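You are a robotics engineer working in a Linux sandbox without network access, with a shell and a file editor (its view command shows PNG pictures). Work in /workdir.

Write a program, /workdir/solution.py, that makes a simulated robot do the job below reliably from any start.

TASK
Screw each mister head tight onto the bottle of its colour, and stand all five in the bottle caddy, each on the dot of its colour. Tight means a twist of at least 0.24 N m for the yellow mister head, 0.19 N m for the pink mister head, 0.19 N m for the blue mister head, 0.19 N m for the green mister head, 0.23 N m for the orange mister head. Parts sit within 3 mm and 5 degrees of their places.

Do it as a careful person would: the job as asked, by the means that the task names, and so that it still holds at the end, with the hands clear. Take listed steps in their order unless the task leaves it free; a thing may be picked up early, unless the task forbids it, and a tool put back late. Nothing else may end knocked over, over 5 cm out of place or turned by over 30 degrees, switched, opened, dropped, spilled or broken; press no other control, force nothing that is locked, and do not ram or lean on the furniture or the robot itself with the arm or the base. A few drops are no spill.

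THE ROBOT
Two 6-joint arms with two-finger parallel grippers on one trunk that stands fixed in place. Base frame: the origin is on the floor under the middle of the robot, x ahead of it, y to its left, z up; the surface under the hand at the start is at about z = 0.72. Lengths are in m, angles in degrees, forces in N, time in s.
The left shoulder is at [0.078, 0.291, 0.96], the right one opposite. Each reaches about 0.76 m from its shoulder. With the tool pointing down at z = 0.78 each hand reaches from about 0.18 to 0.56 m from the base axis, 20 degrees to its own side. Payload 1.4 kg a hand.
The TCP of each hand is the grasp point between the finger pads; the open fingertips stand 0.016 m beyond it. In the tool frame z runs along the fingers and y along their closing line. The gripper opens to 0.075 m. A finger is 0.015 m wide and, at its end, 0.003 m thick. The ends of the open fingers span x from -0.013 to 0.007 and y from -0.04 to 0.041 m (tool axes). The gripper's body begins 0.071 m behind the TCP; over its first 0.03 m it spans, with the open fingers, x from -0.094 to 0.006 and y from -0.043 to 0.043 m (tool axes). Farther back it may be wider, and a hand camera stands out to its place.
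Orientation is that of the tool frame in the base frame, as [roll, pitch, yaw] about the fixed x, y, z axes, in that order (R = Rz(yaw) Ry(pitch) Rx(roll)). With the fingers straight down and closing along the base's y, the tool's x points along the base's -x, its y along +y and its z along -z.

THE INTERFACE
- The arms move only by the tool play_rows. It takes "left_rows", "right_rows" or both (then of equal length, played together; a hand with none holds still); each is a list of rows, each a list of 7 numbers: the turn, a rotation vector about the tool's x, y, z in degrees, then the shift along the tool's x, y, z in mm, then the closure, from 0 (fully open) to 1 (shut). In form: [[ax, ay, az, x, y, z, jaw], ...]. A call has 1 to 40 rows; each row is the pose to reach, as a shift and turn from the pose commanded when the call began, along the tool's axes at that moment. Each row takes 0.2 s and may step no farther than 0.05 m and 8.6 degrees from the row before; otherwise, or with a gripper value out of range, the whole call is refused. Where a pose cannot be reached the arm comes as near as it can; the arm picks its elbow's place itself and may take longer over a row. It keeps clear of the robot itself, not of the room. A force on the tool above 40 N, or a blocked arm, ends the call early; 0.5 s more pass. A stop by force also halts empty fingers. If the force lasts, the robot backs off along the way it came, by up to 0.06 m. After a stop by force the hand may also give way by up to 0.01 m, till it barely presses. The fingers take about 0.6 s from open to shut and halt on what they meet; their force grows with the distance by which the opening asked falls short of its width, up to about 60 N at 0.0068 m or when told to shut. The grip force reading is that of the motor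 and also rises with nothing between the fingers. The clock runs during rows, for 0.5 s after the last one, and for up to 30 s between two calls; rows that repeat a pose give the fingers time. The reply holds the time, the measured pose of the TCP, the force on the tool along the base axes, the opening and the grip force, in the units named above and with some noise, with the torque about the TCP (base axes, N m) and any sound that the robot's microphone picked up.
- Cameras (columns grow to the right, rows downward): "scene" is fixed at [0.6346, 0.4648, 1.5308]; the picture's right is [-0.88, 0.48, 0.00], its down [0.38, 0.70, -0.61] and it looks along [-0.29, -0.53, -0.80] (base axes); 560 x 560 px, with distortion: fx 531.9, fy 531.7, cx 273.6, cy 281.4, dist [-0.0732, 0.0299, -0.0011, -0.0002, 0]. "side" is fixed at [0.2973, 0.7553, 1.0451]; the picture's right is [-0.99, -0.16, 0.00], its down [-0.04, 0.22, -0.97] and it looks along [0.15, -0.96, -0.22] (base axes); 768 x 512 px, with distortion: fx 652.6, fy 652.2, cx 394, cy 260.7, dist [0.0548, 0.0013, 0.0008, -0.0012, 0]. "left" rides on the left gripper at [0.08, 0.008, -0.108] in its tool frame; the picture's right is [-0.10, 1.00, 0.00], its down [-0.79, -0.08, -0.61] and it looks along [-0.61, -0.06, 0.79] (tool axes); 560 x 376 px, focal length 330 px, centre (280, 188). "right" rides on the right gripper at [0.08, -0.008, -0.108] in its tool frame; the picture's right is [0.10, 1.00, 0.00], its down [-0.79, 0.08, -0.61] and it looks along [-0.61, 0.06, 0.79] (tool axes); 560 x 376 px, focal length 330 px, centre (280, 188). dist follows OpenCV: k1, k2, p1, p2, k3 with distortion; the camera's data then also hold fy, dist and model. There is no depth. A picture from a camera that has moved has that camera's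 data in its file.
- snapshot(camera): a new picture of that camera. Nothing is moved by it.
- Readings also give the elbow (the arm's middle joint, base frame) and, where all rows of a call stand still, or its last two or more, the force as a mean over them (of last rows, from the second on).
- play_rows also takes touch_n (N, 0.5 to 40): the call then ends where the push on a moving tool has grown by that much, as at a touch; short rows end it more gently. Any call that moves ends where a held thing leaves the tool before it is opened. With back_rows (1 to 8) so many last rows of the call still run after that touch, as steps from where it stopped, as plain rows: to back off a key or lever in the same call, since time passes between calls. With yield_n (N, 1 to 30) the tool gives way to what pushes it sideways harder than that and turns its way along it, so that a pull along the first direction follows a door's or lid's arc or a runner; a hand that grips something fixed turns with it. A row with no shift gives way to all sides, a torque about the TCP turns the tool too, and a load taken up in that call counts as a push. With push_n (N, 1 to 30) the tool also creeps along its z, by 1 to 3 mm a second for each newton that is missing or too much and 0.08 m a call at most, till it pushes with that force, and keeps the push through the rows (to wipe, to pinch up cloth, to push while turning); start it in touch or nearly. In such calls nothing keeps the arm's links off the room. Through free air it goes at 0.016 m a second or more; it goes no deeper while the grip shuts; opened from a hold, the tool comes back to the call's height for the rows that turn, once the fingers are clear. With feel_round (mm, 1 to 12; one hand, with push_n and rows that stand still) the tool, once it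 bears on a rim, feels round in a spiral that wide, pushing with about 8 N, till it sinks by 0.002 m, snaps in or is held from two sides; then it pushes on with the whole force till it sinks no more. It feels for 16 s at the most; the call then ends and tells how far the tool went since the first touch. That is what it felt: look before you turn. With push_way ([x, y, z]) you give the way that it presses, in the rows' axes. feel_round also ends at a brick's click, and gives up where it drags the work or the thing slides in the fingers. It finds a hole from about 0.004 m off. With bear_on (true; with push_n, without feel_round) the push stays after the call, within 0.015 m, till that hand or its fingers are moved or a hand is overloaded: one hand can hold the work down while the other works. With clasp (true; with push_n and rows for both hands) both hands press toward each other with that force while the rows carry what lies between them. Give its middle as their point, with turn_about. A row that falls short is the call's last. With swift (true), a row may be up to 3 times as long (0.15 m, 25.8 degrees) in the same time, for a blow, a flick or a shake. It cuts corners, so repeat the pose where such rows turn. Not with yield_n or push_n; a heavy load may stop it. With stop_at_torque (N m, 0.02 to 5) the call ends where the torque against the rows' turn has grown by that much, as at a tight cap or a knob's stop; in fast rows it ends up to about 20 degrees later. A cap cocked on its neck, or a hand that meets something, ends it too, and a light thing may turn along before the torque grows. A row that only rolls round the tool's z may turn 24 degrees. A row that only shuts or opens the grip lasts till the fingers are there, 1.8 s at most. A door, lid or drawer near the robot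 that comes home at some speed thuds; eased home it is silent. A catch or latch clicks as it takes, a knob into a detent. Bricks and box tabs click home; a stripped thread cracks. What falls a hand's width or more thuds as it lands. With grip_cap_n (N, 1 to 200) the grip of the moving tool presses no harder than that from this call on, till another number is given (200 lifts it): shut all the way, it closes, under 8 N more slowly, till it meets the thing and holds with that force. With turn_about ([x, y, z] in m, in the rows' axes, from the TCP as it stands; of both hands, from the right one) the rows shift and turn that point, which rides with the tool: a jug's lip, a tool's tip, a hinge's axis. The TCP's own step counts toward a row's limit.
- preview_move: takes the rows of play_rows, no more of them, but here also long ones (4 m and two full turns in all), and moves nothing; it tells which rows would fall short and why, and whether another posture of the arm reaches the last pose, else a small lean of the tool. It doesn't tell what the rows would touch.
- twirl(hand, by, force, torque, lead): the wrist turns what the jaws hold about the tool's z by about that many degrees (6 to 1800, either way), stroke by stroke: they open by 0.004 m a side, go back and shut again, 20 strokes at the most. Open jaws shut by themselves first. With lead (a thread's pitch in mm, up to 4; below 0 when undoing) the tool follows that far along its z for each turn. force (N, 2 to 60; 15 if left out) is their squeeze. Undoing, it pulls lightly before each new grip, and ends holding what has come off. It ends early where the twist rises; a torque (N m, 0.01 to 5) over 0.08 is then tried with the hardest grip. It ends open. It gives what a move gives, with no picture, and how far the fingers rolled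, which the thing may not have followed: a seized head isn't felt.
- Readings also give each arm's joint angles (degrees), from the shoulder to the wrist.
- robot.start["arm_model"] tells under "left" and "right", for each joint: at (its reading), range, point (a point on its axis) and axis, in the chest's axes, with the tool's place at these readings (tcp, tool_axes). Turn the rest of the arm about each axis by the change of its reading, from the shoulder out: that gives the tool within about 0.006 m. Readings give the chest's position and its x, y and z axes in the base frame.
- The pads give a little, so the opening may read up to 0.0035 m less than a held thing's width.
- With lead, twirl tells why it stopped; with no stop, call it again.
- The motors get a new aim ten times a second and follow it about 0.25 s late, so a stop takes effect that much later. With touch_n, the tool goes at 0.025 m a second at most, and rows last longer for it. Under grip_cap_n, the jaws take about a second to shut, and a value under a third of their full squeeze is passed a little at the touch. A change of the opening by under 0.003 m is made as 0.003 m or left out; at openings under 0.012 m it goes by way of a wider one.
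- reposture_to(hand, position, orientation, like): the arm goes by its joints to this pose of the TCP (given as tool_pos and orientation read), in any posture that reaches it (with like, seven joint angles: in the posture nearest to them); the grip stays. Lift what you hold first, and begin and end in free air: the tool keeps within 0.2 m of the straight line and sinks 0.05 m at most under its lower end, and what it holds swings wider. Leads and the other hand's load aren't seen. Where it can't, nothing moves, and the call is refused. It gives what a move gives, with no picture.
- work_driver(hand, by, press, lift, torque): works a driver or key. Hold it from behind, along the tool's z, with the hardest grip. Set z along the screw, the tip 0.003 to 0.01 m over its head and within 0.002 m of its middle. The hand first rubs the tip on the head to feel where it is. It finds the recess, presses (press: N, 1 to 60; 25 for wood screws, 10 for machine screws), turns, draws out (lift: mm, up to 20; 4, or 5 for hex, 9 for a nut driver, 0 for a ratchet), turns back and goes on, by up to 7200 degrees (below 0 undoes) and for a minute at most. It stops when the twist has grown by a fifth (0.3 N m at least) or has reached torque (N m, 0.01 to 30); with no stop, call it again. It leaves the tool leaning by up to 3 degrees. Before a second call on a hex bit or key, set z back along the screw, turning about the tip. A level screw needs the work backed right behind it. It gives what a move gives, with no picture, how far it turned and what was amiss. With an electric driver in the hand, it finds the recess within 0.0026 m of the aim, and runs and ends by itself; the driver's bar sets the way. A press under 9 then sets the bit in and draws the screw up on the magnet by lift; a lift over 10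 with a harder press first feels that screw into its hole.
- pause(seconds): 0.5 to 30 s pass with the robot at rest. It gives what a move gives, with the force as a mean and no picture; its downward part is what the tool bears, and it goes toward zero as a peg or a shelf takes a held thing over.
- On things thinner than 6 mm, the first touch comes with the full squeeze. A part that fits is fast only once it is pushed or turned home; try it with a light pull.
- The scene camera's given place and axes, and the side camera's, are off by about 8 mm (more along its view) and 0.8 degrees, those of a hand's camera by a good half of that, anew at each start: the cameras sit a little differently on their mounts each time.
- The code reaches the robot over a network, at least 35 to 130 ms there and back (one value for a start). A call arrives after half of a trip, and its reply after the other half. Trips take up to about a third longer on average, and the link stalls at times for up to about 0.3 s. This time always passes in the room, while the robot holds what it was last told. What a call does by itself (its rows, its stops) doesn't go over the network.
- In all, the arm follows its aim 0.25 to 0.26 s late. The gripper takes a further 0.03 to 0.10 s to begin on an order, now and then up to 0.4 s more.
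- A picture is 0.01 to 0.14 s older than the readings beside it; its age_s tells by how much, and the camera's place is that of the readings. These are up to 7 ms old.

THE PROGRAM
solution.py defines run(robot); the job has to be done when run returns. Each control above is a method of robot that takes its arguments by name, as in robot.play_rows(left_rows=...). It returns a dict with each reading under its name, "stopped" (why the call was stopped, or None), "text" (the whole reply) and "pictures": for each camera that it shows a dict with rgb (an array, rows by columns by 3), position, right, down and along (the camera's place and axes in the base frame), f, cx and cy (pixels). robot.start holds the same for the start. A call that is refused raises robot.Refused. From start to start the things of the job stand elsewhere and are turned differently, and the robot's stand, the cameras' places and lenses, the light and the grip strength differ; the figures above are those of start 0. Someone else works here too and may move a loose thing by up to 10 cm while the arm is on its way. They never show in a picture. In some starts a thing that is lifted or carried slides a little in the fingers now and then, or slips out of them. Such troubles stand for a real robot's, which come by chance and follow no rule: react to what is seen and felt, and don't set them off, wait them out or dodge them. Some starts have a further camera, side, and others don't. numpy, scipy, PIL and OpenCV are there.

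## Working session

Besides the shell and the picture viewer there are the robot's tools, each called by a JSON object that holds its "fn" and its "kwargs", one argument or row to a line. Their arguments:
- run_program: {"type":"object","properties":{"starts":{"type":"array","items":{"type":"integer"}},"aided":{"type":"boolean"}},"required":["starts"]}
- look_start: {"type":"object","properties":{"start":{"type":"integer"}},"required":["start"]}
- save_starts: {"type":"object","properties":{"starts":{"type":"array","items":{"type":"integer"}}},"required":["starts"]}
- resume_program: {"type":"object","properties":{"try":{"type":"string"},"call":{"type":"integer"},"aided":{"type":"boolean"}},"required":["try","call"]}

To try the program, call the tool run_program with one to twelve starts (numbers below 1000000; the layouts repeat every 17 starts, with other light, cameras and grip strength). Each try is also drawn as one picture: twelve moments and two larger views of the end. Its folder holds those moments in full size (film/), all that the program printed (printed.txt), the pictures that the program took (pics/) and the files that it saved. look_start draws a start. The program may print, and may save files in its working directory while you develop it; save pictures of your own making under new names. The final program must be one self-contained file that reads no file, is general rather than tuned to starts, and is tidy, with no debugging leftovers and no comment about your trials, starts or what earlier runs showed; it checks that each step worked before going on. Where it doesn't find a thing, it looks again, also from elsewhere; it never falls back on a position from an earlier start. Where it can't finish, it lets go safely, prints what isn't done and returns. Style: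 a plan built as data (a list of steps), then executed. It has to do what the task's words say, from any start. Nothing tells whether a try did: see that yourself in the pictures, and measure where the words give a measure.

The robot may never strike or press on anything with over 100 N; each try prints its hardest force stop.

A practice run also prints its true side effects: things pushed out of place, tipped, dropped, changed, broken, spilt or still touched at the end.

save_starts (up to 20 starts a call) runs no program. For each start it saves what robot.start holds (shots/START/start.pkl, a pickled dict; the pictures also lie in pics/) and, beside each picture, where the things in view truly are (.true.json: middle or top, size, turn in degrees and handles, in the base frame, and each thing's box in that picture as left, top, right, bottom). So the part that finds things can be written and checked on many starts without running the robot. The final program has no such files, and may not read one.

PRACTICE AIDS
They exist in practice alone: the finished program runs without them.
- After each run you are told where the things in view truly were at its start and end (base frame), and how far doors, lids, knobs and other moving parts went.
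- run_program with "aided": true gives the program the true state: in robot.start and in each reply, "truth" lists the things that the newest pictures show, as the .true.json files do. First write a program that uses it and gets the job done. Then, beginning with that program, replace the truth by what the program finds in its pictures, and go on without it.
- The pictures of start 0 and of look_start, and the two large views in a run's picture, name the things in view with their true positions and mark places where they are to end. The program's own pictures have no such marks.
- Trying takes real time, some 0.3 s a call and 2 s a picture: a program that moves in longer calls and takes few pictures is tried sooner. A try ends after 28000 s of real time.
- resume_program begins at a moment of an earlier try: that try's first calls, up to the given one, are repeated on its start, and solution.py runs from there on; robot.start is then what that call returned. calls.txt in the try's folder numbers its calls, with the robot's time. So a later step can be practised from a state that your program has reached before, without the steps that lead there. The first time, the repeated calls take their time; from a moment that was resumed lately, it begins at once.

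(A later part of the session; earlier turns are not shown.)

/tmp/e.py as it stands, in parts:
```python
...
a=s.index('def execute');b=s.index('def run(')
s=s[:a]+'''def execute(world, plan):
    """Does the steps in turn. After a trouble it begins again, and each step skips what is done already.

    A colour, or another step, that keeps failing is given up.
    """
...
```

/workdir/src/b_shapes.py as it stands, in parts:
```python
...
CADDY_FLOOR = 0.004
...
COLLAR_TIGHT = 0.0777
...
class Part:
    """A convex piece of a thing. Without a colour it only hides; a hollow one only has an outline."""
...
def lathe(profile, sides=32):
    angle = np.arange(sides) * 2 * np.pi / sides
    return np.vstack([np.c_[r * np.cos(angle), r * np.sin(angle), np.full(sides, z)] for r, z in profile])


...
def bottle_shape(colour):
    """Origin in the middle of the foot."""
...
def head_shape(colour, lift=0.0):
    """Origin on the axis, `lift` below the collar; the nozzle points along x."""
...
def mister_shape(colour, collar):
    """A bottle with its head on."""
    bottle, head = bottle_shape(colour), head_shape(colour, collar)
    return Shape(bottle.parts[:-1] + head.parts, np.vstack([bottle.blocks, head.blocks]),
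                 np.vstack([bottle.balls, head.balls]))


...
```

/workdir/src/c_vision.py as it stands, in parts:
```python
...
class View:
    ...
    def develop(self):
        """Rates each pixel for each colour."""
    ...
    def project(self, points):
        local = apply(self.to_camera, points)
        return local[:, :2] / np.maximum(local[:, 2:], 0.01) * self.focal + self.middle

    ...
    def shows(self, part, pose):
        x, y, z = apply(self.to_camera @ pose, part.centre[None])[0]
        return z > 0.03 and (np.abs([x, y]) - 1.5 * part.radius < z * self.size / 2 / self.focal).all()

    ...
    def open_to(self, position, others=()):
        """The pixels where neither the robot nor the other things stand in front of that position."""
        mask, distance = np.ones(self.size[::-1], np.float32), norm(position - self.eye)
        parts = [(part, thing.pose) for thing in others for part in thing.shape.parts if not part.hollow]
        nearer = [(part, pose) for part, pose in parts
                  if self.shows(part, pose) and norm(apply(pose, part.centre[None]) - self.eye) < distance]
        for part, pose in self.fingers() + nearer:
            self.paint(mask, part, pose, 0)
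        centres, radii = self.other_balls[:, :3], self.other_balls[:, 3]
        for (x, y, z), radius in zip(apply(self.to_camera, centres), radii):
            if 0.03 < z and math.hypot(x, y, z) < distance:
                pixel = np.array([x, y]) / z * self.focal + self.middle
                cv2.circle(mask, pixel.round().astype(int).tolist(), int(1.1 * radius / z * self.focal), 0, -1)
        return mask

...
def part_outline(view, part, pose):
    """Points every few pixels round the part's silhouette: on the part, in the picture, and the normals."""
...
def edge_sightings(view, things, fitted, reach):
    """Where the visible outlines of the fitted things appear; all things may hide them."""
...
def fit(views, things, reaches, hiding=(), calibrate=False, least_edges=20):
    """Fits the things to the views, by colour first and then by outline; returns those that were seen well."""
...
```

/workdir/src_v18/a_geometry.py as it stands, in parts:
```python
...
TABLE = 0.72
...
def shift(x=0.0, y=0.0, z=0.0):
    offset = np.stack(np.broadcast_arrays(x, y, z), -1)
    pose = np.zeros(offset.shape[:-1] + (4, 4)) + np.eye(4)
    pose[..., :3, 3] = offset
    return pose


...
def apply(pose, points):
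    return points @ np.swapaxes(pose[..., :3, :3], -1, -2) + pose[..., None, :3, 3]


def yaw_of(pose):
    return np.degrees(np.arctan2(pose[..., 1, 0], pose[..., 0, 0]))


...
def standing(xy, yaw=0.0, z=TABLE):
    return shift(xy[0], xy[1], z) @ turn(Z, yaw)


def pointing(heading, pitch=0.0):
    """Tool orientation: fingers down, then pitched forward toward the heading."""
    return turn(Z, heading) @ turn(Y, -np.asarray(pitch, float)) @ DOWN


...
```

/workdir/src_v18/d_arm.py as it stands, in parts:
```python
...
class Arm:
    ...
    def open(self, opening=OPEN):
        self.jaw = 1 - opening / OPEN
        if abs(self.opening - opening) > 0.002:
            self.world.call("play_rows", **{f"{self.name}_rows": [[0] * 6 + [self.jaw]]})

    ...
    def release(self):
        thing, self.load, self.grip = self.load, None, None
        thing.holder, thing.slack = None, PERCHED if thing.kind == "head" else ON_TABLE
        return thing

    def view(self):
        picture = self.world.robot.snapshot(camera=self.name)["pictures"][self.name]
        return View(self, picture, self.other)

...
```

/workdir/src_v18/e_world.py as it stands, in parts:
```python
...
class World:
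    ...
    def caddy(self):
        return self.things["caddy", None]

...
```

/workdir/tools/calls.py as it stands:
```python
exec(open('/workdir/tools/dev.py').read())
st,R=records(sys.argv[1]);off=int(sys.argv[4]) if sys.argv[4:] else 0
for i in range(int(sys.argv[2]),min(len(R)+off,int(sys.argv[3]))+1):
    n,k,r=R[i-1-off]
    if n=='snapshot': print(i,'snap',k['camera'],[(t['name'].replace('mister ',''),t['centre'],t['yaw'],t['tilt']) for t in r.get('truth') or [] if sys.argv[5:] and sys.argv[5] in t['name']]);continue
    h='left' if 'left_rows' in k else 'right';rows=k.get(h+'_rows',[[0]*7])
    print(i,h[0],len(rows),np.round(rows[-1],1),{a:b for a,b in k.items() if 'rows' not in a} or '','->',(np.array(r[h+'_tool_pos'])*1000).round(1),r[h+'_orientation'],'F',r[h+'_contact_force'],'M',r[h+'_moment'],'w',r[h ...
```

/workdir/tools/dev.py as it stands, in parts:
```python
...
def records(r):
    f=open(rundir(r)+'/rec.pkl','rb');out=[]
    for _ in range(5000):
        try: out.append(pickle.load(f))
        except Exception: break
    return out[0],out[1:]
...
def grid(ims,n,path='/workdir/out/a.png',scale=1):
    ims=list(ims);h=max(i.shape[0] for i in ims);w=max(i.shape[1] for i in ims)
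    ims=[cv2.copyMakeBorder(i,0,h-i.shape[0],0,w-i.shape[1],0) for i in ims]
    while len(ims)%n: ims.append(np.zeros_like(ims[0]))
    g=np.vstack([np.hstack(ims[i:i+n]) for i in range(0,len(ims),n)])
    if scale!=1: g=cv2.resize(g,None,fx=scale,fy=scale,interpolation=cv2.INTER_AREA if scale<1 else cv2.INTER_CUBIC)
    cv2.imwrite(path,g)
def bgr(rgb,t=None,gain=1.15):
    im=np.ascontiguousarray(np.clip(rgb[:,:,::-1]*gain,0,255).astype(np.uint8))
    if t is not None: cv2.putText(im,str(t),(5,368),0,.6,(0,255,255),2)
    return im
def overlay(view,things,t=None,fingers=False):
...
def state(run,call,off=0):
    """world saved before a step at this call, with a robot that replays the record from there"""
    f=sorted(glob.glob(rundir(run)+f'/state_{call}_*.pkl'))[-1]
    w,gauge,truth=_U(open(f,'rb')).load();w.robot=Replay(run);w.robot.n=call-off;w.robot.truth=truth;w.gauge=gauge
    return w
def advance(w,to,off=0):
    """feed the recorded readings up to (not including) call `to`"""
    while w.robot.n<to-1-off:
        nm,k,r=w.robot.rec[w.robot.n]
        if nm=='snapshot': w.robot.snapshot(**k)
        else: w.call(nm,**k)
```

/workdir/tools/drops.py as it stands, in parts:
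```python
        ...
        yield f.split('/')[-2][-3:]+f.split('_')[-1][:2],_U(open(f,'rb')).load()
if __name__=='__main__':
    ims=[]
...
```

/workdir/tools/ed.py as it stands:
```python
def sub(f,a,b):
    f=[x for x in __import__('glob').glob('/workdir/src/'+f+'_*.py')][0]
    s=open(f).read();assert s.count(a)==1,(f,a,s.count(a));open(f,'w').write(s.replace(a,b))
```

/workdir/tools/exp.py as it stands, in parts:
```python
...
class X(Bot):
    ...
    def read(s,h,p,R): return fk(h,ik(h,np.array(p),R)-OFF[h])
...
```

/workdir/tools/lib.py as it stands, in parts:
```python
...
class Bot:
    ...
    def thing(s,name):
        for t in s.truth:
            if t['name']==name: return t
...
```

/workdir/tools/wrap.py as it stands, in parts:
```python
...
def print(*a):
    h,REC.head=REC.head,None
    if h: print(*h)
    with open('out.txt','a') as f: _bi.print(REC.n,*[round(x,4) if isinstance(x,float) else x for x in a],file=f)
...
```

```bash
cd /workdir; python - <<'E'
exec(open('/workdir/tools/ed.py').read())
sub('c','''        nearer = [(part, pose) for part, pose in parts
                  if self.shows(part, pose) and norm(apply(pose, part.centre[None]) - self.eye) < distance]
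''','''        nearer = [(part, pose) for part, pose in parts
                  if self.shows(part, pose) and norm(apply(pose, part.centre[None]) - self.eye) < distance
                  and apply(pose, part.points)[:, 2].max() > position[2] - 0.01]
''')
E
cat > tools/grips.py <<'E'
exec(open('/workdir/tools/dev.py').read())
def finger(w):
    P=[]
    for z in np.arange(16,-71,-3.):
        x0=np.interp(-z,[-16,0,8,26,45,61],[-13,-15,-18,-37,-58,-94]);t=np.interp(-z,[-16,0,26,61],[3,7,14,24])
        for x in np.linspace(x0,7,int((7-x0)/3)+2):
            for y in (0,t/2,t):
                P+=[[x,w*500+y,z],[x,-w*500-y,z]]
    for x in np.linspace(-94,6,20):
        for y in np.linspace(-43,43,12): P.append([x,y,-71])
    return np.array(P)/1000
def sd(shape,P):
    return np.min([(P@p.planes[:,:3].T+p.planes[:,3]).max(1) for p in shape.parts],0).min()
def table(name,shape,height,depth,op,w,heads,pitches):
    print(name,'rows: pitch; cols heading',list(heads),' (closed mm/open mm)')
    for p in pitches:
        o=[]
        for h in heads:
            g=shift(z=height(p))@pointing(h,p)@shift(z=-depth)
            o.append('%3.0f/%-3.0f'%(1000*sd(shape,apply(g,finger(w))),1000*min(sd(shape,apply(g@shift(z=-b),finger(op))) for b in (0,.01,.02,.03))))
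        print('%5d'%p,*o)
b,h,m=bottle_shape('blue'),head_shape('blue'),mister_shape('blue',COLLAR_TIGHT)
h.parts.append(Part(lathe([(2,-66),(2,0)],8)))
for hh in (.08,.074,.071):
    print('neck',hh,*['%d:%.0f'%(p,1000*sd(b,apply(shift(z=hh)@pointing(0,p),finger(.031)))) for p in range(-120,121,20)])
table('collar',h,lambda p:.008,.004,.044,.0306,range(0,181,15),[-120,-105,-90,-75,-60,-45,45,60,75,90,105,120])
table('shroud',h,lambda p:.0405,0,.042,.019,(0,180),[-120,-100,-80,-60,-40,40,60,80,100,120])
table('mister collar',m,lambda p:.086,.002,.044,.0306,range(0,181,30),[-105,-90,-75,-60,-45,45,60,75,90,105])
table('mister body',m,lambda p:.036,0,.075,.058,range(0,181,30),[-75,-60,-50,-40,40,50,60,75])
E
python tools/grips.py
```

```text
neck 0.08 -120:-12 -100:-5 -80:-1 -60:-1 -40:-4 -20:-2 0:-0 20:-1 40:-1 60:0 80:0 100:0 120:0
neck 0.074 -120:-12 -100:-6 -80:-4 -60:-5 -40:-8 -20:-6 0:-4 20:-5 40:-4 60:-1 80:-1 100:-1 120:-1
neck 0.071 -120:-12 -100:-7 -80:-6 -60:-7 -40:-7 -20:-7 0:-6 20:-7 40:-6 60:-3 80:-1 100:-1 120:-3
collar rows: pitch; cols heading [0, 15, 30, 45, 60, 75, 90, 105, 120, 135, 150, 165, 180]  (closed mm/open mm)
 -120   0/7     0/6    -0/-0   -1/-2   -1/-3    0/-3    0/-3    0/-4    0/-1    0/1     0/6     0/7     0/7  
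 -105   0/7     0/6    -3/-0   -3/-3   -3/-3    0/-3    0/-3    0/-3    0/-2    0/3     0/7     0/7     0/7  
  -90   0/7     0/6    -3/-1   -3/-3   -3/-3   -1/-3    0/-3    0/-2    0/-3    0/2     0/7     0/7     0/7  
  -75   0/7     0/6    -3/-0   -3/-3   -4/-3   -2/-3    0/-3    0/-2    0/-2    0/1     0/7     0/7     0/7  
  -60   0/7    -1/4    -3/-1   -3/-3   -3/-4   -3/-4   -1/-3    0/-2    0/-0    0/2     0/7     0/7     0/7  
  -45   0/7    -2/4    -6/-4   -5/-5   -5/-4   -4/-4   -1/-4    0/-2    0/0     0/3     0/4     0/7     0/7  
   45   0/7     0/7    -2/3    -4/-1   -6/-3   -8/-7   -8/-8   -8/-8   -9/-8   -8/-7   -7/-4   -2/4     0/7  
   60   0/7     0/7    -2/3    -4/-1   -4/-3   -4/-4   -6/-5   -8/-7   -9/-7   -8/-6   -6/-4   -2/4     0/7  
   75   0/7     0/7    -2/4    -1/0    -1/-4   -2/-4   -3/-4   -4/-4   -6/-7   -8/-6   -6/-4   -2/4     0/7  
   90   0/7     0/7     0/6     0/2    -0/-3    0/-4   -1/-4   -3/-4   -4/-4   -4/-5   -4/-3   -2/4     0/7  
  105   0/7     0/7     0/7     0/3     0/-2    0/-4   -0/-4   -2/-4   -4/-4   -4/-3   -3/-1    0/5     0/7  
  120   0/7     0/7     0/7     0/2     0/-1    0/-4    0/-4   -1/-4   -3/-4   -4/-3   -3/-1    0/6     0/7  
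shroud rows: pitch; cols heading [0, 180]  (closed mm/open mm)
 -120  -6/6    -6/6  
 -100  -1/8    -1/8  
  -80  -0/10   -0/10 
  -60  -0/9    -0/9  
  -40  -0/8    -0/8  
   40  -0/10   -0/10 
   60   0/11   -0/11 
   80   0/11   -0/11 
  100   0/11   -0/11 
  120  -0/11   -0/11 
mister collar rows: pitch; cols heading [0, 30, 60, 90, 120, 150, 180]  (closed mm/open mm)
 -105  -5/-2   -5/-2   -5/-3   -5/-3   -5/-3   -5/-2   -5/-2 
  -90  -0/5    -3/-1   -3/-3   -0/-4   -0/-4   -0/5    -0/5  
  -75  -0/7    -3/-0   -3/-4   -0/-4   -0/-3   -0/6    -0/7  
  -60  -0/6    -3/-2   -4/-4   -1/-3   -0/-1   -0/6    -0/6  
  -45  -1/6    -7/-4   -4/-4   -2/-3   -1/0    -1/4    -1/6  
   45   0/7    -2/4    -7/-4   -8/-7   -8/-7   -7/-4    0/7  
   60   0/7    -2/3    -5/-4   -7/-7   -8/-8   -7/-4    0/7  
   75   0/7    -2/3    -2/-4   -3/-4   -7/-7   -7/-4    0/7  
   90   0/7     0/4    -1/-4   -2/-4   -4/-4   -5/-4    0/7  
  105   0/7     0/7    -1/-3   -1/-4   -4/-4   -3/-1    0/7  
mister body rows: pitch; cols heading [0, 30, 60, 90, 120, 150, 180]  (closed mm/open mm)
  -75   0/8     0/8     0/8     0/8     0/8     0/8     0/8  
  -60   0/8     0/8     0/8     0/8     0/8     0/8     0/8  
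  -50   0/8     0/8     0/7     0/8     0/8     0/8     0/8  
  -40   0/8     0/8     0/4     0/8     0/8     0/8     0/8  
   40  -5/-5   -5/-5   -4/-3   -6/-4   -7/-7   -8/-8   -6/-6 
   50   0/2     0/2    -0/3    -6/-3   -4/-4   -6/-6   -6/-6 
   60   0/8     0/8     0/8    -1/-0   -4/-3   -3/-3   -2/-2 
   75   0/8     0/8     0/8     0/7    -2/2     0/8     0/5  
```

```bash
cd /workdir; cat > /tmp/g2.py <<'E'
exec(open('/workdir/tools/grips.py').read().split("for hh in")[0])
for hh in (.002,.005):
  for op in (.039,):
    print(hh,op);table('collar',h,lambda p:hh,.008,op,.0306,[0,60,75,90,105,120,135,150],[-120,-105,-90,-75,-65,-55,-45,55,65,75,90,105,120])
for hh in (.078,.08,.082):
    print('neck',hh,*['%d:%.0f'%(p,1000*sd(b,apply(shift(z=hh-.0001*abs(p))@pointing(0,p)@shift(z=-.00005*abs(p)),finger(.031)))) for p in range(-120,121,20)])
table('mister neck',m,lambda p:.073,.004,.044,.0306,range(0,181,30),[-90,-75,-60,-50,50,60,75,90])
E
python /tmp/g2.py
```

```text
0.002 0.039
collar rows: pitch; cols heading [0, 60, 75, 90, 105, 120, 135, 150]  (closed mm/open mm)
 -120   0/4     0/-1    0/1     0/3     0/3     0/4     0/4     0/4  
 -105   0/4     0/-2    0/0     0/3     0/3     0/4     0/4     0/4  
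  -90   0/4    -1/-3    0/-1    0/2     0/3     0/4     0/4     0/4  
  -75   0/4    -3/-3    0/-2    0/1     0/3     0/4     0/4     0/4  
  -65   0/4    -3/-4    0/-3    0/0     0/2     0/4     0/4     0/4  
  -55   0/4    -4/-4   -2/-4    0/-1    0/2     0/4     0/4     0/4  
  -45   0/4    -4/-4   -3/-4    0/-2    0/2     0/4     0/4     0/4  
   55   0/4    -4/-2   -4/-2   -5/-5   -8/-8   -8/-7   -8/-8   -7/-5 
   65   0/4    -2/1    -2/-1   -1/-3   -5/-4   -8/-8   -7/-7   -7/-5 
   75   0/4     0/1     0/-0    0/-2   -3/-4   -4/-4   -5/-6   -7/-5 
   90   0/4     0/1     0/0     0/-1   -1/-3   -4/-4   -4/-4   -3/-3 
  105   0/4     0/3     0/1     0/-0    0/-2   -2/-3   -3/-3   -3/-2 
  120   0/4     0/4     0/1     0/1     0/-1   -1/-3   -2/-3   -3/-2 
0.005 0.039
collar rows: pitch; cols heading [0, 60, 75, 90, 105, 120, 135, 150]  (closed mm/open mm)
 -120   0/4    -0/-2    0/-0    0/2     0/2     0/3     0/4     0/4  
 -105   0/4    -1/-3    0/-1    0/1     0/2     0/2     0/4     0/4  
  -90   0/4    -3/-3    0/-2    0/1     0/2     0/2     0/4     0/4  
  -75   0/4    -3/-3   -1/-3    0/0     0/2     0/3     0/4     0/4  
  -65   0/4    -3/-4   -1/-3    0/-1    0/2     0/3     0/4     0/4  
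  -55   0/4    -3/-4   -2/-4    0/-1    0/1     0/3     0/4     0/4  
  -45   0/4    -4/-4   -4/-3   -1/-3    0/0     0/4     0/4     0/3  
   55   0/4    -4/-1   -4/-3   -5/-5   -8/-8   -9/-8   -8/-7   -7/-5 
   65   0/4    -2/-1   -3/-2   -2/-4   -6/-5   -8/-7   -8/-7   -6/-5 
   75   0/4     0/-1    0/-1   -1/-3   -3/-4   -4/-4   -7/-7   -6/-5 
   90   0/4     0/-0    0/-1    0/-2   -1/-4   -4/-4   -4/-4   -4/-4 
  105   0/4     0/2     0/-1    0/-1   -0/-3   -3/-4   -3/-3   -3/-2 
  120   0/4     0/3     0/1     0/-1    0/-2   -2/-3   -3/-3   -3/-2 
neck 0.078 -120:-11 -100:-7 -80:-6 -60:-6 -40:-6 -20:-4 0:-2 20:-3 40:-4 60:-2 80:-1 100:-3 120:-6
neck 0.08 -120:-11 -100:-7 -80:-5 -60:-5 -40:-5 -20:-2 0:-0 20:-2 40:-2 60:-1 80:-1 100:-1 120:-5
neck 0.082 -120:-10 -100:-6 -80:-3 -60:-4 -40:-4 -20:-1 0:-1 20:-1 40:-1 60:-0 80:-0 100:-1 120:-3
mister neck rows: pitch; cols heading [0, 30, 60, 90, 120, 150, 180]  (closed mm/open mm)
  -90  -4/-0   -4/-0   -4/-2   -4/-0   -4/-0   -4/-0   -4/-0 
  -75  -4/1    -4/-1   -4/-2   -4/1    -4/1    -4/1    -4/1  
  -60  -6/-1   -6/-1   -6/-3   -6/-1   -6/-1   -6/-1   -6/-1 
  -50  -6/-1   -6/-1   -6/-4   -6/-1   -6/-1   -6/-1   -6/-1 
   50  -3/2    -3/2    -4/-0   -8/-8   -8/-7   -6/-4   -3/2  
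   60  -2/3    -2/3    -3/1    -4/-3   -8/-8   -7/-4   -2/3  
   75  -1/5    -1/5    -1/1    -1/-3   -4/-4   -7/-4   -1/5  
   90  -1/6    -1/6    -1/0    -1/-1   -3/-3   -3/-3   -1/6  
```

```bash
cd /workdir; python - <<'E'
exec(open('/workdir/tools/dev.py').read())
ims=[]
for run,ns in (('019_start301',[151]),('018_start203',[544,545]),('018_start206',[502,503])):
    st,R=records(run)
    for n in ns:
        nm,k,r=R[n-1];ims.append(bgr(r['pictures'][k['camera']]['rgb'],run[-3:]+' '+str(n)))
grid(ims,3,scale=.8)
E
grep -A22 "stand_in_caddy orange" runs/018_start205/out.txt | cut -c1-200 | head -40;  grep -A9 "stand_in_caddy orange" runs/018_start203/out.txt | cut -c1-200 | head -12; grep -A9 "stand_in_caddy orange" runs/018_start206/out.txt | cut -c1-200 | head -12
```

```text
510 ## 25 stand_in_caddy orange t 906.7
510    carry right held pitch 1 twist 0 cost 0.04 w 0.0182 goal [ 0.407 -0.02 ] heading 135
513    watch left 1.44 -60 68 -50 0.36
517    line_up rl -c d[-1.1 -2. 0. ] e[0.8 0.6 -0. ] | or-m* d[0.2 0.5 -1.4] tilt 0.2 e[-0.4 1. -0. ] e[0. 0.4 -0.8] T0
520    line_up rl -c d[-0.3 0.7 0. ] e[0.5 1.3 -0. ] | or-m* d[0.6 -0.4 0.2] tilt 0.1 e[-0.5 1.1 -0.4] e[-0.1 0.6 -0.3] T0
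526    line_up rl -c d[0. -0. 0.] e[0.6 1.3 -0. ] | or-m* d[0. -0.2 -0.3] tilt 0.0 e[-0.8 1.3 -0.1] e[-0.3 0.8 -0.9] T0
530    stand_in_caddy rl -c UNSEEN | or-m d[0.5 0.3 0. ] tilt 0.0 e[-0.2 1.6 -0.2] e[0.3 1.1 -1. ] T0
533    watch right 1.17 60 44 50 0.3
534    search r -c d[0.4 -0.9 0. ] e[1. 0.3 -0. ] | pi-m d[0.8 -4.3 -0. ] tilt 0.0 e[-0.1 -3.4 -0.2] e[-0.9 -2.7 -1. ] T0 | gr-m d[1.2 -4.6 0. ] tilt 0.0 e[0.2 -2.8 -0.2] e[0.3 -2.2 -1. ] T0 | or-m d[
534    vec -0.16 -2.54 -0.19 0.58
534    off dot 0.0025
534 stand in caddy: the orange mister stands 2.5 mm off its dot
537 ## 25 stand_in_caddy orange t 940.3
537    grasp r or-m d[0.6 2.7 0. ] tilt 0.0 e[1. 0.2 -0.2] e[1.7 -0.2 -1. ] T0
541    carry right  pitch 0 twist 0 cost 0.08 w 0.0182 goal [ 0.405 -0.021] heading 135
543    watch left 1.44 -60 68 -50 0.36
545    line_up rl -c d[-0.5 0.7 0. ] e[0.4 1. -0. ] | pi-m d[-0.2 4.6 0. ] tilt 0.0 e[-0.3 1.2 -0.2] e[-0.9 2.2 -1. ] T0 | gr-m d[-0.9 4.6 -0. ] tilt 0.0 e[-0.7 1.8 -0.2] e[-0.6 2.4 -1. ] T0 | or-m* d
549    line_up rl -c d[0.7 0.1 0. ] e[1.1 1.1 -0. ] | or-m* d[-1.1 1.3 0.2] tilt 0.2 e[-0.5 1.4 -0.2] e[0. 0.8 -1. ] T0
553    line_up rl -c d[-0.2 -0.4 0. ] e[0.9 0.7 -0. ] | or-m* d[-0.4 -0.1 -0.1] tilt 0.3 e[-0.8 0.7 -0.8] e[-0.2 0.2 -0.6] T0
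557    stand_in_caddy rl -c UNSEEN | or-m d[0.4 0.8 0. ] tilt 0.0 e[0.4 1.5 -0.2] e[-0.1 1. -1. ] T0
560    watch right 1.17 60 44 50 0.3
561    search r -c d[0.6 -0.2 0. ] e[1.5 0.5 -0. ] | pi-m d[0.8 -4.1 -0. ] tilt 0.0 e[0.4 -3.9 -0.2] e[-0.4 -3.1 -1. ] T0 | gr-m d[1.2 -4.6 0. ] tilt 0.0 e[0.6 -3.1 -0.2] e[0.7 -2.5 -1. ] T0 | or-m d[
561    vec -0.79 -3.38 -1.19 0.58
561    off dot 0.0035
561 stand in caddy: the orange mister stands 3.5 mm off its dot
564 ## 25 stand_in_caddy orange t 978.1
564    grasp r or-m d[-0.3 3.2 0. ] tilt 0.0 e[0.8 0.2 -0.2] e[0.3 -0.3 -1. ] T0
568    carry right  pitch 0 twist 0 cost 0.08 w 0.0182 goal [ 0.405 -0.021] heading 135
570    watch left 1.44 -60 68 -50 0.36
572    line_up rl -c d[-1. 0.3 0. ] e[0.5 0.8 -0. ] | pi-m d[-0.8 4.7 0. ] tilt 0.0 e[-0.4 0.8 -0.2] e[-1.1 1.7 -1. ] T0 | gr-m d[-1.2 4.5 -0. ] tilt 0.0 e[-0.6 1.4 -0.2] e[-0.6 2. -1. ] T0 | or-m* d[
575    line_up rl -c d[-0.4 0.3 0. ] e[0.2 1.1 -0. ] | or-m* d[0.1 0.2 -0.5] tilt 0.2 e[-0.3 1.1 0.2] e[0.3 0.6 -0.6] T0
579    line_up rl -c d[0.6 0.1 0. ] e[0.8 1.2 0. ] | or-m* d[-0.8 0.5 -0.1] tilt 0.2 e[-1. 0.8 -0. ] e[-0.5 0.3 -0.8] T0
582    line_up rl -c d[0.6 -0.3 0. ] e[1.5 0.9 0. ] | or-m* d[0.1 0.5 0.3] tilt 0.2 e[-0.6 0.9 -0.7] e[-0.1 0.3 -0.5] T0
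586    stand_in_caddy rl -c UNSEEN | or-m d[0.4 -0.3 0. ] tilt 0.0 e[-0.2 0.8 -0.2] e[0.4 0.4 -1. ] T0
589    watch right 1.17 60 44 50 0.3
590    search r -c d[-1.1 -0.1 0. ] e[0.4 0.8 0. ] | gr-m d[-0.2 -4. 0. ] tilt 0.0 e[-0.3 -2.6 -0.2] e[-0.3 -2. -1. ] T0 | or-m d[-0.3 -3.5 0. ] tilt 0.0 e[-0.5 -2.7 -0.2] e[0.1 -3.1 -1. ] T0
590    vec 0.7 -2.25 0.81 1.58
590    off dot 0.0024
590 stand in caddy: the orange mister stands 2.4 mm off its dot
593 ## 25 stand_in_caddy orange t 1015.8
540 ## 25 stand_in_caddy orange t 985.1
540    carry right held pitch 1 twist 0 cost 0.06 w 0.0179 goal [ 0.439 -0.035] heading 120
542    watch left 1.43 -60 68 -50 0.36
545    line_up rl -c UNSEEN | ye-m d[-10.8 25.7 -0. ] tilt 0.0 e[-10.8 25.6 -0.2] e[-11.8 26.5 -1. ] T0 | pi-m d[-10.9 25.7 0. ] tilt 0.0 e[-11.1 26.2 -0.2] e[-11.5 25.9 -1. ] T0 | bl-m d[-10.9 26.2 0
546    watch left 1.88 0 56 -50 0.36
548    line_up rl -c d[2.1 -1.2 0. ] e[2.1 -1.5 -0. ] | ye-m UNSEEN | pi-m d[12. -25.8 0. ] tilt 0.0 e[0.8 0.3 -0.2] e[0.3 0. -1. ] T0 | gr-m d[11.8 -26.6 -0. ] tilt 0.0 e[0.9 -0.7 -0.2] e[0.5 0.2 -1.
551    line_up rl -c d[0.6 -0.9 0. ] e[2.8 -2.4 -0. ] | ye-m d[ 8.9 -25.9 0. ] tilt 0.0 e[2. -1.8 -0.2] e[1. -0.8 -1. ] T0 | or-m* d[-0.1 0.7 0.3] tilt 0.2 e[1. -1.9 0.1] e[1. -1.2 0.3] T0
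554    line_up rl -c d[-0.2 -0.1 0. ] e[2.6 -2.5 -0. ] | or-m* d[-0.4 0.1 -0.4] tilt 0.3 e[0.8 -1.2 0.5] e[0.8 -0.5 -0.3] T0
558    line_up rl -c UNSEEN | ye-m d[142.8 -0.3 -0. ] tilt 0.0 e[144.6 -2.9 -0.2] e[143.6 -1.7 -1. ] T0 | pi-m d[142.5 -0.1 0. ] tilt 0.0 e[143.9 -1.7 -0.2] e[143.5 -1.9 -1. ] T0 | gr-m d[142.5 -0. -0
559    watch left 2.1 -90 68 25 0.36
--
883 ## 25 stand_in_caddy orange t 1892.9
492 ## 25 stand_in_caddy orange t 866.1
492    carry right held pitch 0 twist 0 cost 0.00 w 0.0182 goal [ 0.336 -0.015] heading 135
495    watch left 1.48 -75 68 -50 0.36
498    line_up rl -c d[1.8 -0.2 0. ] e[1.5 -0.8 -0. ] | or-m* d[1.7 1. 0.9] tilt 0.1 e[0.4 -0.5 0.3] e[0.9 -1. -0.5] T0
503    line_up rl -c UNSEEN | pi-m d[18. -67.3 0. ] tilt 0.0 e[18.4 -66.9 -0.2] e[17.9 -66.8 -1. ] T0 | bl-m d[17.7 -66.2 0. ] tilt 0.0 e[18.5 -67.6 -0.2] e[18. -67.1 -1. ] T0 | gr-m d[18.1 -66.9 -0. 
504    watch left 2.18 -30 56 -50 0.36
506    line_up rl -c UNSEEN | or-m* d[-0.5 -0.6 -0.4] tilt 0.3 e[-0.9 -1.9 0.1] e[-0.2 -2.3 -0.7] T0
507    watch left 2.9 -75 68 -50 0.36
512    line_up rl -c UNSEEN | or-m* d[1.3 0. 0.4] tilt 0.3 e[0.3 -1.4 0.1] e[0.7 -1.9 0.3] T0
513    watch left 3.52 -30 56 -50 0.36
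--
526 ## 25 stand_in_caddy orange t 928.6
```

View /workdir/out/a.png

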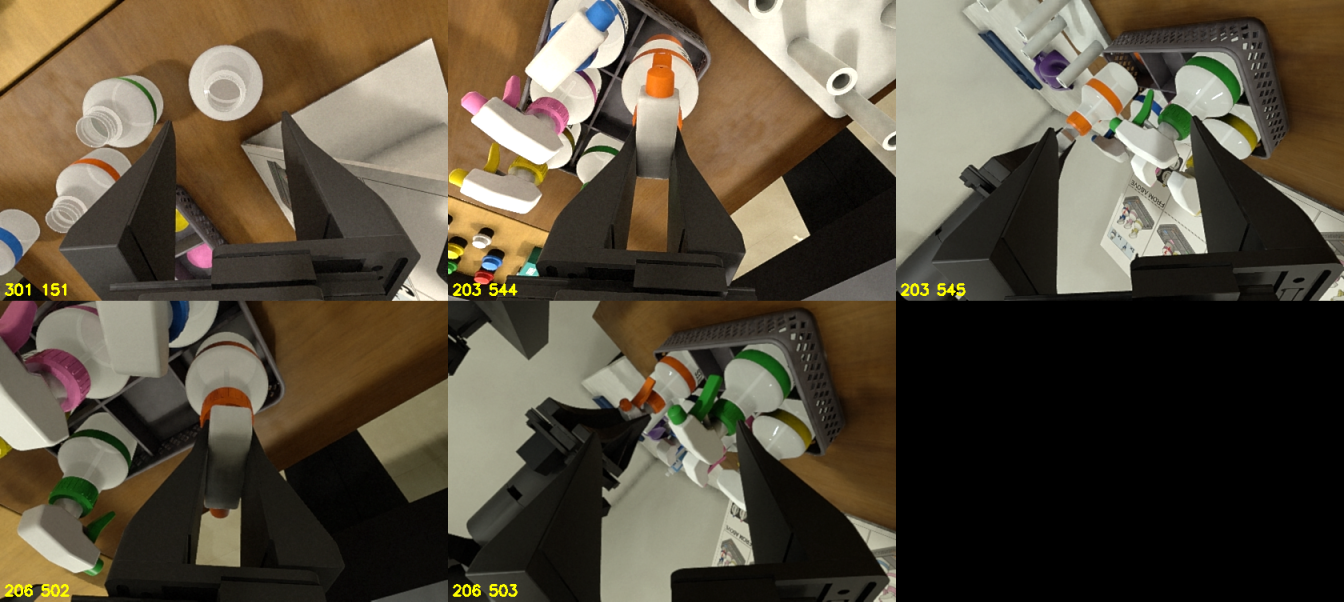

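```bash
cd /workdir; cat > tools/cad1.py <<'E'
exec(open('/workdir/tools/dev.py').read())
def views_at(run,st,calls):
    w=state(run,st);V=[]
    for c in calls:
        advance(w,c);nm,k,r=w.robot.rec[c-1];v=getattr(w,k['camera']).view();v.develop();V.append(v)
    return w,V
def put(w,colour):
    m=w.things['mister',colour];a=m.holder;a.release();m.pose=standing(m.xy,yaw_of(m.pose),TABLE+CADDY_FLOOR);m.support=w.caddy;return m
if __name__=='__main__':
    ims=[]
    w=state('018_start205',510);advance(w,527);m=put(w,'orange');advance(w,534);v=w.right.view();v.develop();V=[v]
    jobs=[(w,V)]+[views_at('018_start203',540,[544,545])]
    for w,V in jobs:
        T=list(w.things.values());b={t:t.pose for t in T}
        seen=fit(V,T,(28,8))
        print([(str(t),t in seen,((t.xy-b[t][:2,3])*1000).round(1)) for t in T])
        for v in V:
            im=overlay(v,[])
            for s in edge_sightings(v,T,T,3):
                if s.thing is w.caddy:
                    e=((v.project(apply(s.thing.pose,s.points))-s.pixels)*s.normals).sum(1);print(len(e),s.sought,(abs(e)<1.2).sum())
                    for u,x in zip(s.pixels,e): cv2.circle(im,tuple((u*16).astype(int)),20,(0,255,0) if abs(x)<1.2 else (0,255,255),-1,cv2.LINE_AA,4)
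            for u in part_outline(v,w.caddy.shape.parts[-1],w.caddy.pose)[:,3:5]: cv2.circle(im,tuple((u*16).astype(int)),9,(0,0,255),-1,cv2.LINE_AA,4)
            ims.append(im)
    grid(ims,2,scale=1.2)
E
python tools/cad1.py
```

```text
[('the caddy', True, array([-0.8, -2.3])), ('the yellow mister', False, array([ 0.4, -2.9])), ('the pink mister', True, array([-1.6, -5.3])), ('the blue mister', True, array([-1.9, -4.2])), ('the green mister', True, array([-1. , -5.5])), ('the orange mister', True, array([ 2. , -3.9]))]
61 90 50
[('the caddy', False, array([0., 0.])), ('the yellow mister', True, array([0. , 0.5])), ('the pink mister', True, array([0. , 0.5])), ('the blue mister', True, array([-0.1,  1. ])), ('the green mister', True, array([0. , 0.6])), ('the orange mister', True, array([ 0.7, -1.6]))]
64 79 50
48 107 15
```

View /workdir/out/a.png

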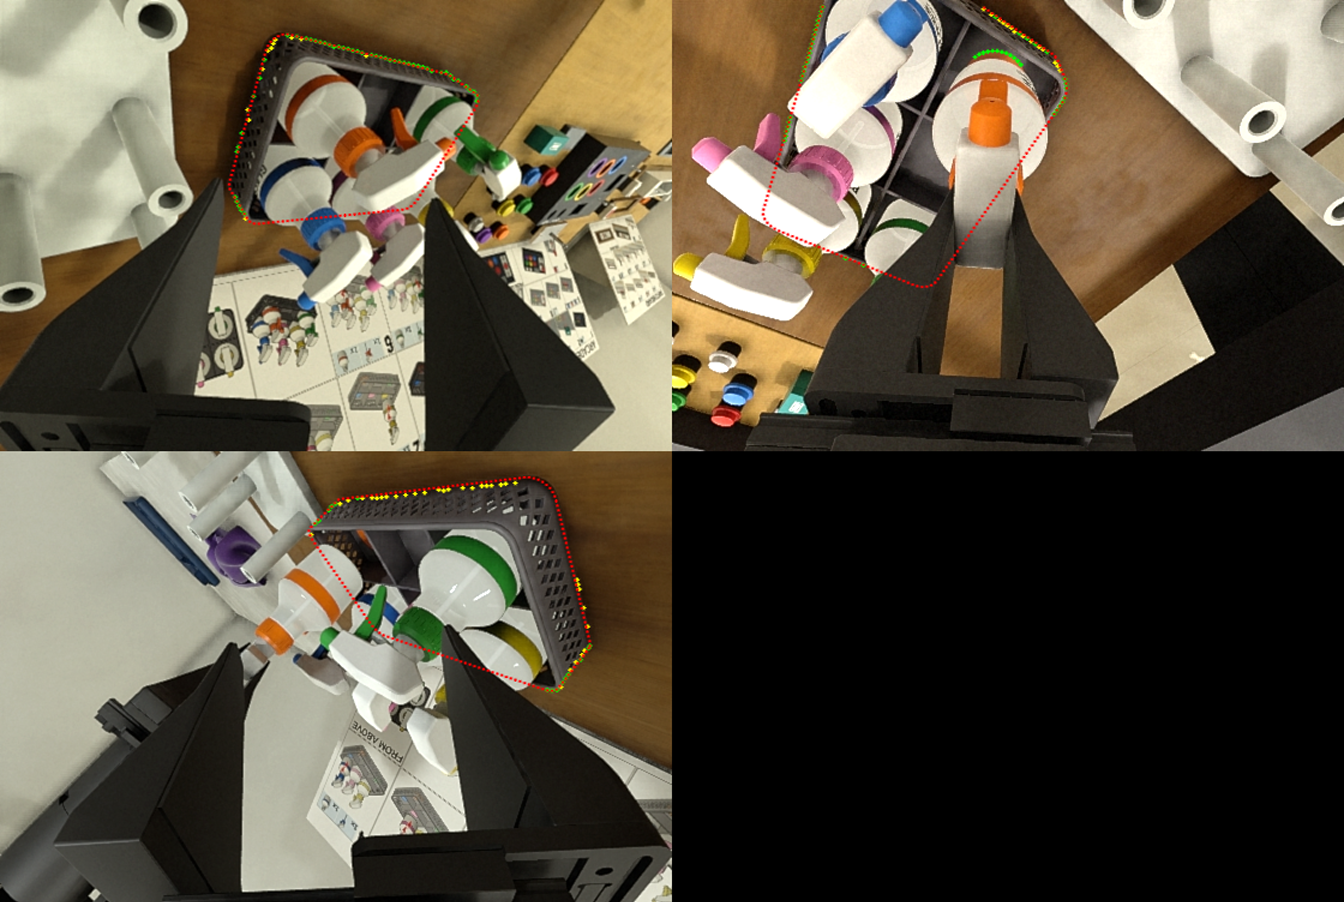

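```bash
cd /workdir; python tools/calls.py 018_start209 84 90 | cut -c1-230; grep -B6 -A3 "^300 " runs/018_start111/out.txt | cut -c1-250;  python tools/calls.py 018_start111 292 302 0 "blue mister" | cut -c1-260
```

```text
84 r 5 [ -0.    0.   -0.    0.5  -1.8 -29.9   1. ]  -> [270.2  -9.6 864.9] [-176.7, -1.3, 127.8] F [0.2, -0.1, -1.0] M [0.05, -0.03, 0.01] w 0.0182 
85 l 12 [  55.9   -5.8   45.8  -44.7 -246.8  119.2    0.2]  -> [282.4 147.8 865.8] [-128.3, 24.9, 140.9] F [0.1, -0.3, 0.2] M [0.01, 0.01, 0.02] w 0.0599 
86 snap left []
87 l 12 [ -56.     5.8  -46.   121.1  -36.8 -248.     0.2]  -> [246.5 398.8 978.1] [-178.5, -0.5, 178.1] F [-0.1, -0.2, 0.1] M [-0.03, 0.01, -0.02] w 0.0599 
88 l 1 [0. 0. 0. 0. 0. 0. 0.]  -> [246.3 399.5 978.2] [-178.5, -0.5, 178.3] F [-0.3, -0.8, -1.0] M [0.02, 0.0, -0.03] w 0.075 
89 r 14 [-23.8 -16.2 -98.7 -29.1 -26.  -57.6   1. ]  -> [270.  -47.8 923.6] [174.8, 21.8, -134.3] F [1.1, 1.8, -0.3] M [-0.01, 0.06, 0.01] w 0.0182 
90 r 14 [ 22.1 -11.9 -88.7 -48.8 -80.6 -92.5   1. ]  -> [ 342.1  -99.2 1019.1] [-136.6, -0.4, -45.4] F [0.3, 1.1, -0.8] M [0.01, 0.02, 0.01] w 0.0182 
278 ## 15 stand_in_caddy blue t 524.5
278    carry right held pitch 0 twist 0 cost 0.20 w 0.018 goal [ 0.449 -0.026] heading 90
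280    watch left 1.58 -15 56 -50 0.36
283    line_up rl -c d[4.6 1.6 0. ] e[3.8 2.8 -0. ] | bl-m* d[1.3 -1.3 -2.8] tilt 0.5 e[3. 2.1 0.3] e[3.3 3.2 -0.5] T1
290    line_up rl -c d[-1. -1.6 0. ] e[2.8 1.2 -0. ] | bl-m* d[0. 0.3 -0.8] tilt 0.4 e[2. 1.1 0.3] e[2. 1.9 -0.6] T1
297    line_up rl -c d[-0. 0.5 0. ] e[2.8 1.7 0. ] | bl-m* d[-0.9 -0.6 -1. ] tilt 0.2 e[2.6 1.3 0.4] e[2.6 2.4 -0.4] T0
300    stopped: stopped in row 7 (right hand): the force on the tool passed its limit at 40 N (the readings are from after the
300 stand in caddy: the right arm was stopped: stopped in row 7 (right hand): the force on the tool passed its limit at 40 N (the readings are from after the stop); the commanded pose is now the measured one
301 ## 15 stand_in_caddy blue t 556.9
301    carry right held pitch 0 twist 0 cost 0.12 w 0.0183 goal [ 0.452 -0.026] heading 120
304    watch left 1.85 -15 56 -50 0.36
292 r 3 [-0.6  1.   0.1  3.8  4.1  1.9  1. ]  -> [445.  -10.1 892.5] [-177.1, 3.6, -90.2] F [0.9, 1.5, -0.9] M [0.13, -0.11, -0.01] w 0.018 
293 r 3 [ 0.9 -0.5  0.2 -2.4 -3.9 -2.1  1. ]  -> [452.3  -3.7 897.6] [-175.3, 4.9, -90.3] F [-2.6, -2.5, -2.6] M [0.17, -0.12, -0.02] w 0.018 
294 r 3 [-0.9  0.8 -0.   4.4  3.7  2.   1. ]  -> [445.2 -11.9 893.8] [-177.0, 3.4, -90.5] F [-1.3, -1.4, -1.2] M [0.1, -0.14, 0.01] w 0.018 
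295 r 3 [ 0.8 -0.7 -0.1 -4.1 -3.6 -0.7  1. ]  -> [450.2  -6.6 894.6] [-175.9, 4.2, -90.4] F [1.7, 1.9, -0.8] M [0.14, -0.14, 0.0] w 0.018 
296 snap right [('blue bottle', [0.454, -0.024, 0.813], -69.0, 0), ('blue head', [0.454, -0.037, 0.838], 91.0, 0)]
297 snap left [('blue bottle', [0.454, -0.024, 0.813], -69.0, 0), ('blue head', [0.454, -0.037, 0.838], 91.0, 0)]
298 r 5 [-0.1 -0.2 -0.1  3.2  3.6 38.   1. ]  -> [435.  -17.7 869.1] [-178.1, 2.5, -90.3] F [0.6, 3.0, 18.5] M [0.37, 0.37, -0.05] w 0.018 
299 r 8 [  2.1  -1.9   0.1 -10.1 -13.7  17.8   1. ]  -> [435.4 -18.9 862. ] [-178.9, 2.0, -90.4] F [-0.1, 1.5, 30.7] M [0.39, 0.77, 0.01] w 0.018 
300 r 7 [  2.9  -2.4   0.  -11.7 -13.6  10.4   1. ]  -> [437.3 -17.6 868.6] [-178.2, 2.5, -90.6] F [-0.7, 1.0, 16.5] M [0.32, 0.3, -0.04] w 0.0183 stopped in row 7 (right hand): the force on the tool passed 
301 r 4 [  0.    0.   -0.   -1.   -0.9 -26.1   1. ]  -> [438.  -16.8 885. ] [-178.5, 2.3, -90.6] F [-1.5, -2.0, -1.0] M [0.03, -0.02, 0.01] w 0.0183 
302 l 15 [ -39.1   27.5   27.4 -193.6  227.2 -222.5    0. ]  -> [249.5 404.1 982. ] [176.5, -0.4, -177.6] F [-1.0, 0.6, -1.4] M [0.02, -0.01, 0.01] w 0.075 
```

```bash
cd /workdir; python tools/calls.py 018_start111 279 291 | cut -c1-200; python - <<'E'
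exec(open('/workdir/tools/dev.py').read())
st,R=records('018_start111')
for n in (279,284,285,286,293,294,298):
    nm,k,r=R[n-1];print(n,r['right_joint angles'],[l for l in r['text'].split('\n') if not l.startswith(('left_','right_','t:','chest'))][:3])
E
cat > tools/gain.py <<'E'
exec(open('/workdir/tools/dev.py').read())
# small corrective moves: asked versus got
import collections
for d in sorted(glob.glob(f'/workdir/runs/{sys.argv[1]}*')):
    st,R=records(d.split('/')[-1]);last=st;bad=[];E=[]
    for i,(nm,k,r) in enumerate(R):
        if nm!='play_rows': continue
        h='left' if 'left_rows' in k else 'right';row=np.array(k[h+'_rows'][-1])
        if len(k)==1 and not r['stopped'] and 0<norm(row[3:6])<70 and norm(row[:3])<8:
            want=Rotation.from_euler('xyz',last[h+'_orientation'],degrees=True).apply(row[3:6]);got=1000*(np.array(r[h+'_tool_pos'])-last[h+'_tool_pos'])
            e=norm((got-want)[:2]);E.append(e)
            if e>4.5: bad.append(f'{i+1}{h[0]}:{e:.0f}')
        last=r
    print(d[-3:],np.percentile(E,[50,90,99]).round(1),*bad[:14])
E
python tools/gain.py 018; python tools/gain.py 017
```

```text
279 r 21 [  20.1   53.5 -123.5  -21.3  -41.1  204.5    1. ]  -> [449.7  -8.  892.1] [-176.2, 4.5, -91.2] F [1.7, 1.9, 0.2] M [-0.01, 0.01, -0.02] w 0.018 
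280 l 15 [  39.5  -27.9  -28.2  -33.7 -369.5   43.6    0. ]  -> [292.8  40.2 916.2] [-137.6, 16.6, -143.3] F [1.0, -0.6, 0.8] M [0.0, 0.01, -0.03] w 0.075 
281 r 2 [ 0.1  0.4 -0.8 -0.1  2.4  0.4  1. ]  -> [447.   -8.8 890.4] [-176.7, 4.0, -90.5] F [3.0, 3.1, 1.0] M [0.0, 0.02, -0.04] w 0.018 
282 snap right []
283 snap left []
284 r 3 [ 0.5 -0.2 -0.1 -3.2 -3.3 -3.3  1. ]  -> [452.1  -4.  897.8] [-175.3, 4.9, -90.1] F [-2.7, -2.4, -1.3] M [0.02, 0.02, -0.02] w 0.018 
285 r 3 [-0.9  0.7  0.2  2.2  2.3  3.3  1. ]  -> [451.9  -4.6 893.9] [-175.4, 4.2, -90.1] F [-1.9, -1.4, -0.5] M [0.05, -0.02, 0.02] w 0.018 
286 r 2 [-0.8  0.   0.2  1.3  1.8 -0.5  1. ]  -> [451.2  -6.3 892. ] [-175.9, 4.1, -90.5] F [1.2, 1.1, 0.1] M [0.06, -0.04, 0.01] w 0.018 
287 r 2 [-0.3 -0.1 -0.1 -0.6  0.9 -2.2  1. ]  -> [456.   -0.9 896.1] [-174.6, 5.2, -90.3] F [0.0, 0.2, -0.4] M [0.09, -0.11, -0.01] w 0.018 
288 r 3 [-1.6  1.  -0.   5.2  6.   1.   1. ]  -> [451.1  -4.7 891.6] [-176.1, 4.5, -90.4] F [2.1, 1.6, -0.5] M [0.1, -0.13, 0.04] w 0.018 
289 snap right []
290 snap left []
291 r 3 [-0.1  0.4 -0.1  2.9  2.1 -3.7  1. ]  -> [452.7  -4.3 897.5] [-175.5, 5.1, -90.1] F [-2.3, -1.8, -1.5] M [0.13, -0.18, 0.0] w 0.018 
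279 [40.4, 56.6, 0.0, 40.5, 77.1, 89.2, -48.2] ["right joints allow a turn about the tool's z of: [170.0, -70.0]"]
284 [40.7, 56.8, 0.0, 38.9, 77.5, 89.4, -48.9] ["right joints allow a turn about the tool's z of: [30.0, -70.0]"]
285 [40.8, 57.3, 0.0, 38.8, 77.6, 89.8, -48.9] ["right joints allow a turn about the tool's z of: [30.0, -70.0]"]
286 [40.7, 57.4, 0.0, 39.1, 77.7, 89.7, -48.7] ["right joints allow a turn about the tool's z of: [30.0, -70.0]"]
293 [40.7, 57.0, 0.0, 38.5, 77.8, 89.4, -48.8] ["right joints allow a turn about the tool's z of: [20.0, -70.0]"]
294 [40.5, 56.2, 0.0, 40.8, 78.4, 89.4, -48.8] ["right joints allow a turn about the tool's z of: [30.0, -70.0]"]
298 [40.8, 53.5, 0.0, 51.6, 71.8, 89.3, -48.9] ["right joints allow a turn about the tool's z of: [170.0, -70.0]"]
111 [ 0.9  2.1 16.7] 287r:8 291r:5 293r:5 294r:5 298r:18 299r:18 416r:16
201 [0.7 1.6 3.1]
202 [1.  1.9 2.8]
203 [0.7 1.7 3.2]
204 [1.  1.9 3.1]
205 [0.9 1.8 2.9] 104l:6
206 [0.9 1.8 3.8]
207 [0.8 1.7 3.3]
208 [0.9 2.  4.2] 437l:5
209 [0.6 1.6 2.8]
210 [0.8 1.9 3.4] 138l:5
211 [0.8 1.9 2.5]
109 [0.9 1.7 3. ]
110 [0.8 1.7 2.9]
111 [0.9 1.9 3.1]
112 [0.8 1.9 3.7] 529l:5
113 [0.8 1.6 2.9]
114 [0.8 1.8 2.8]
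115 [1.  2.2 3.7]
116 [0.9 1.9 3.2]
117 [0.9 2.  3.3]
118 [1.  2.3 3.8]
```

```bash
cd /workdir; grep survey runs/018_start111/out.txt runs/017_start111/out.txt | cut -c1-200; python - <<'E'
exec(open('/workdir/tools/dev.py').read())
rows=[]
for d in sorted(glob.glob('/workdir/runs/01[678]*')):
    st,R=records(d.split('/')[-1])
    for i,(nm,k,r) in enumerate(R):
        if nm!='play_rows': continue
        h='left' if 'left_rows' in k else 'right';q=r[h+'_joint angles']
        if abs(q[4])>74: rows.append((int(d[-3:].replace('t','').replace('r','')),i+1,h=='left',q[4],q[5],q[6],norm(r[h+'_moment']),q[3]))
A=np.array(rows);print(len(A))
for lo in range(-120,120,20):
    s=(A[:,5]>=lo)&(A[:,5]<lo+20)&(A[:,3]>0)
    if s.any(): print(lo,s.sum(),'max q',np.sort(A[s,3])[-4:],'n M>.1',(A[s,6]>.1).sum(), sorted(set(A[s&(A[:,6]>.1),0].astype(int))))
print(A[(A[:,6]>.1)&(A[:,0]!=111)][:25].round(2))
E
```

```text
runs/018_start111/out.txt:32 ## 0 survey None t 0.0
runs/018_start111/out.txt:32 survey err [0.2 0.2 0.9 0.4 0.2 0.2 0.2 0.8 1.1 0.3 0.5]
runs/018_start111/out.txt:32 survey 11 [ 0.8 -3.2 -2.6  1.2 -4.8 -3.2  1.6] [ 5.5  0.6 -0.6  3.1  3.4 -2.9 16.4]
runs/017_start111/out.txt:0 ## 0 survey None t 0.0
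runs/017_start111/out.txt:32 survey err [0.3 0.1 0.9 0.3 0.3 0.1 0.2 0.7 1.  0.2 0.6]
runs/017_start111/out.txt:32 survey 11 [ 0.9 -3.3 -2.6  1.2 -4.7 -2.9  2.3] [ 5.4  0.5 -0.6  3.   3.4 -3.  16.9]
1448
-120 71 max q [81.8 81.9 82.3 83.4] n M>.1 0 []
-100 59 max q [82.1 82.1 82.1 82.3] n M>.1 1 [np.int64(111)]
-80 25 max q [78.3 79.2 79.3 80.9] n M>.1 0 []
-60 55 max q [82.7 82.7 82.9 82.9] n M>.1 7 [np.int64(111)]
-40 959 max q [79.5 79.5 79.8 80.4] n M>.1 1 [np.int64(201)]
-20 134 max q [78.6 79.9 81.1 82.1] n M>.1 0 []
0 37 max q [84.9 86.  86.1 86.6] n M>.1 1 [np.int64(116)]
20 7 max q [79.8 81.6 83.7 84.5] n M>.1 0 []
40 1 max q [78.3] n M>.1 0 []
60 39 max q [80.8 81.1 83.3 84.2] n M>.1 0 []
80 45 max q [79.4 80.  80.1 80.5] n M>.1 1 [np.int64(111)]
100 16 max q [81.  81.  81.3 84.7] n M>.1 0 []
[[116.   483.     1.    81.9   91.1    1.4    0.1   75.4 ]
 [201.   487.     1.    77.1   91.3  -21.4    0.11 107.  ]]
```

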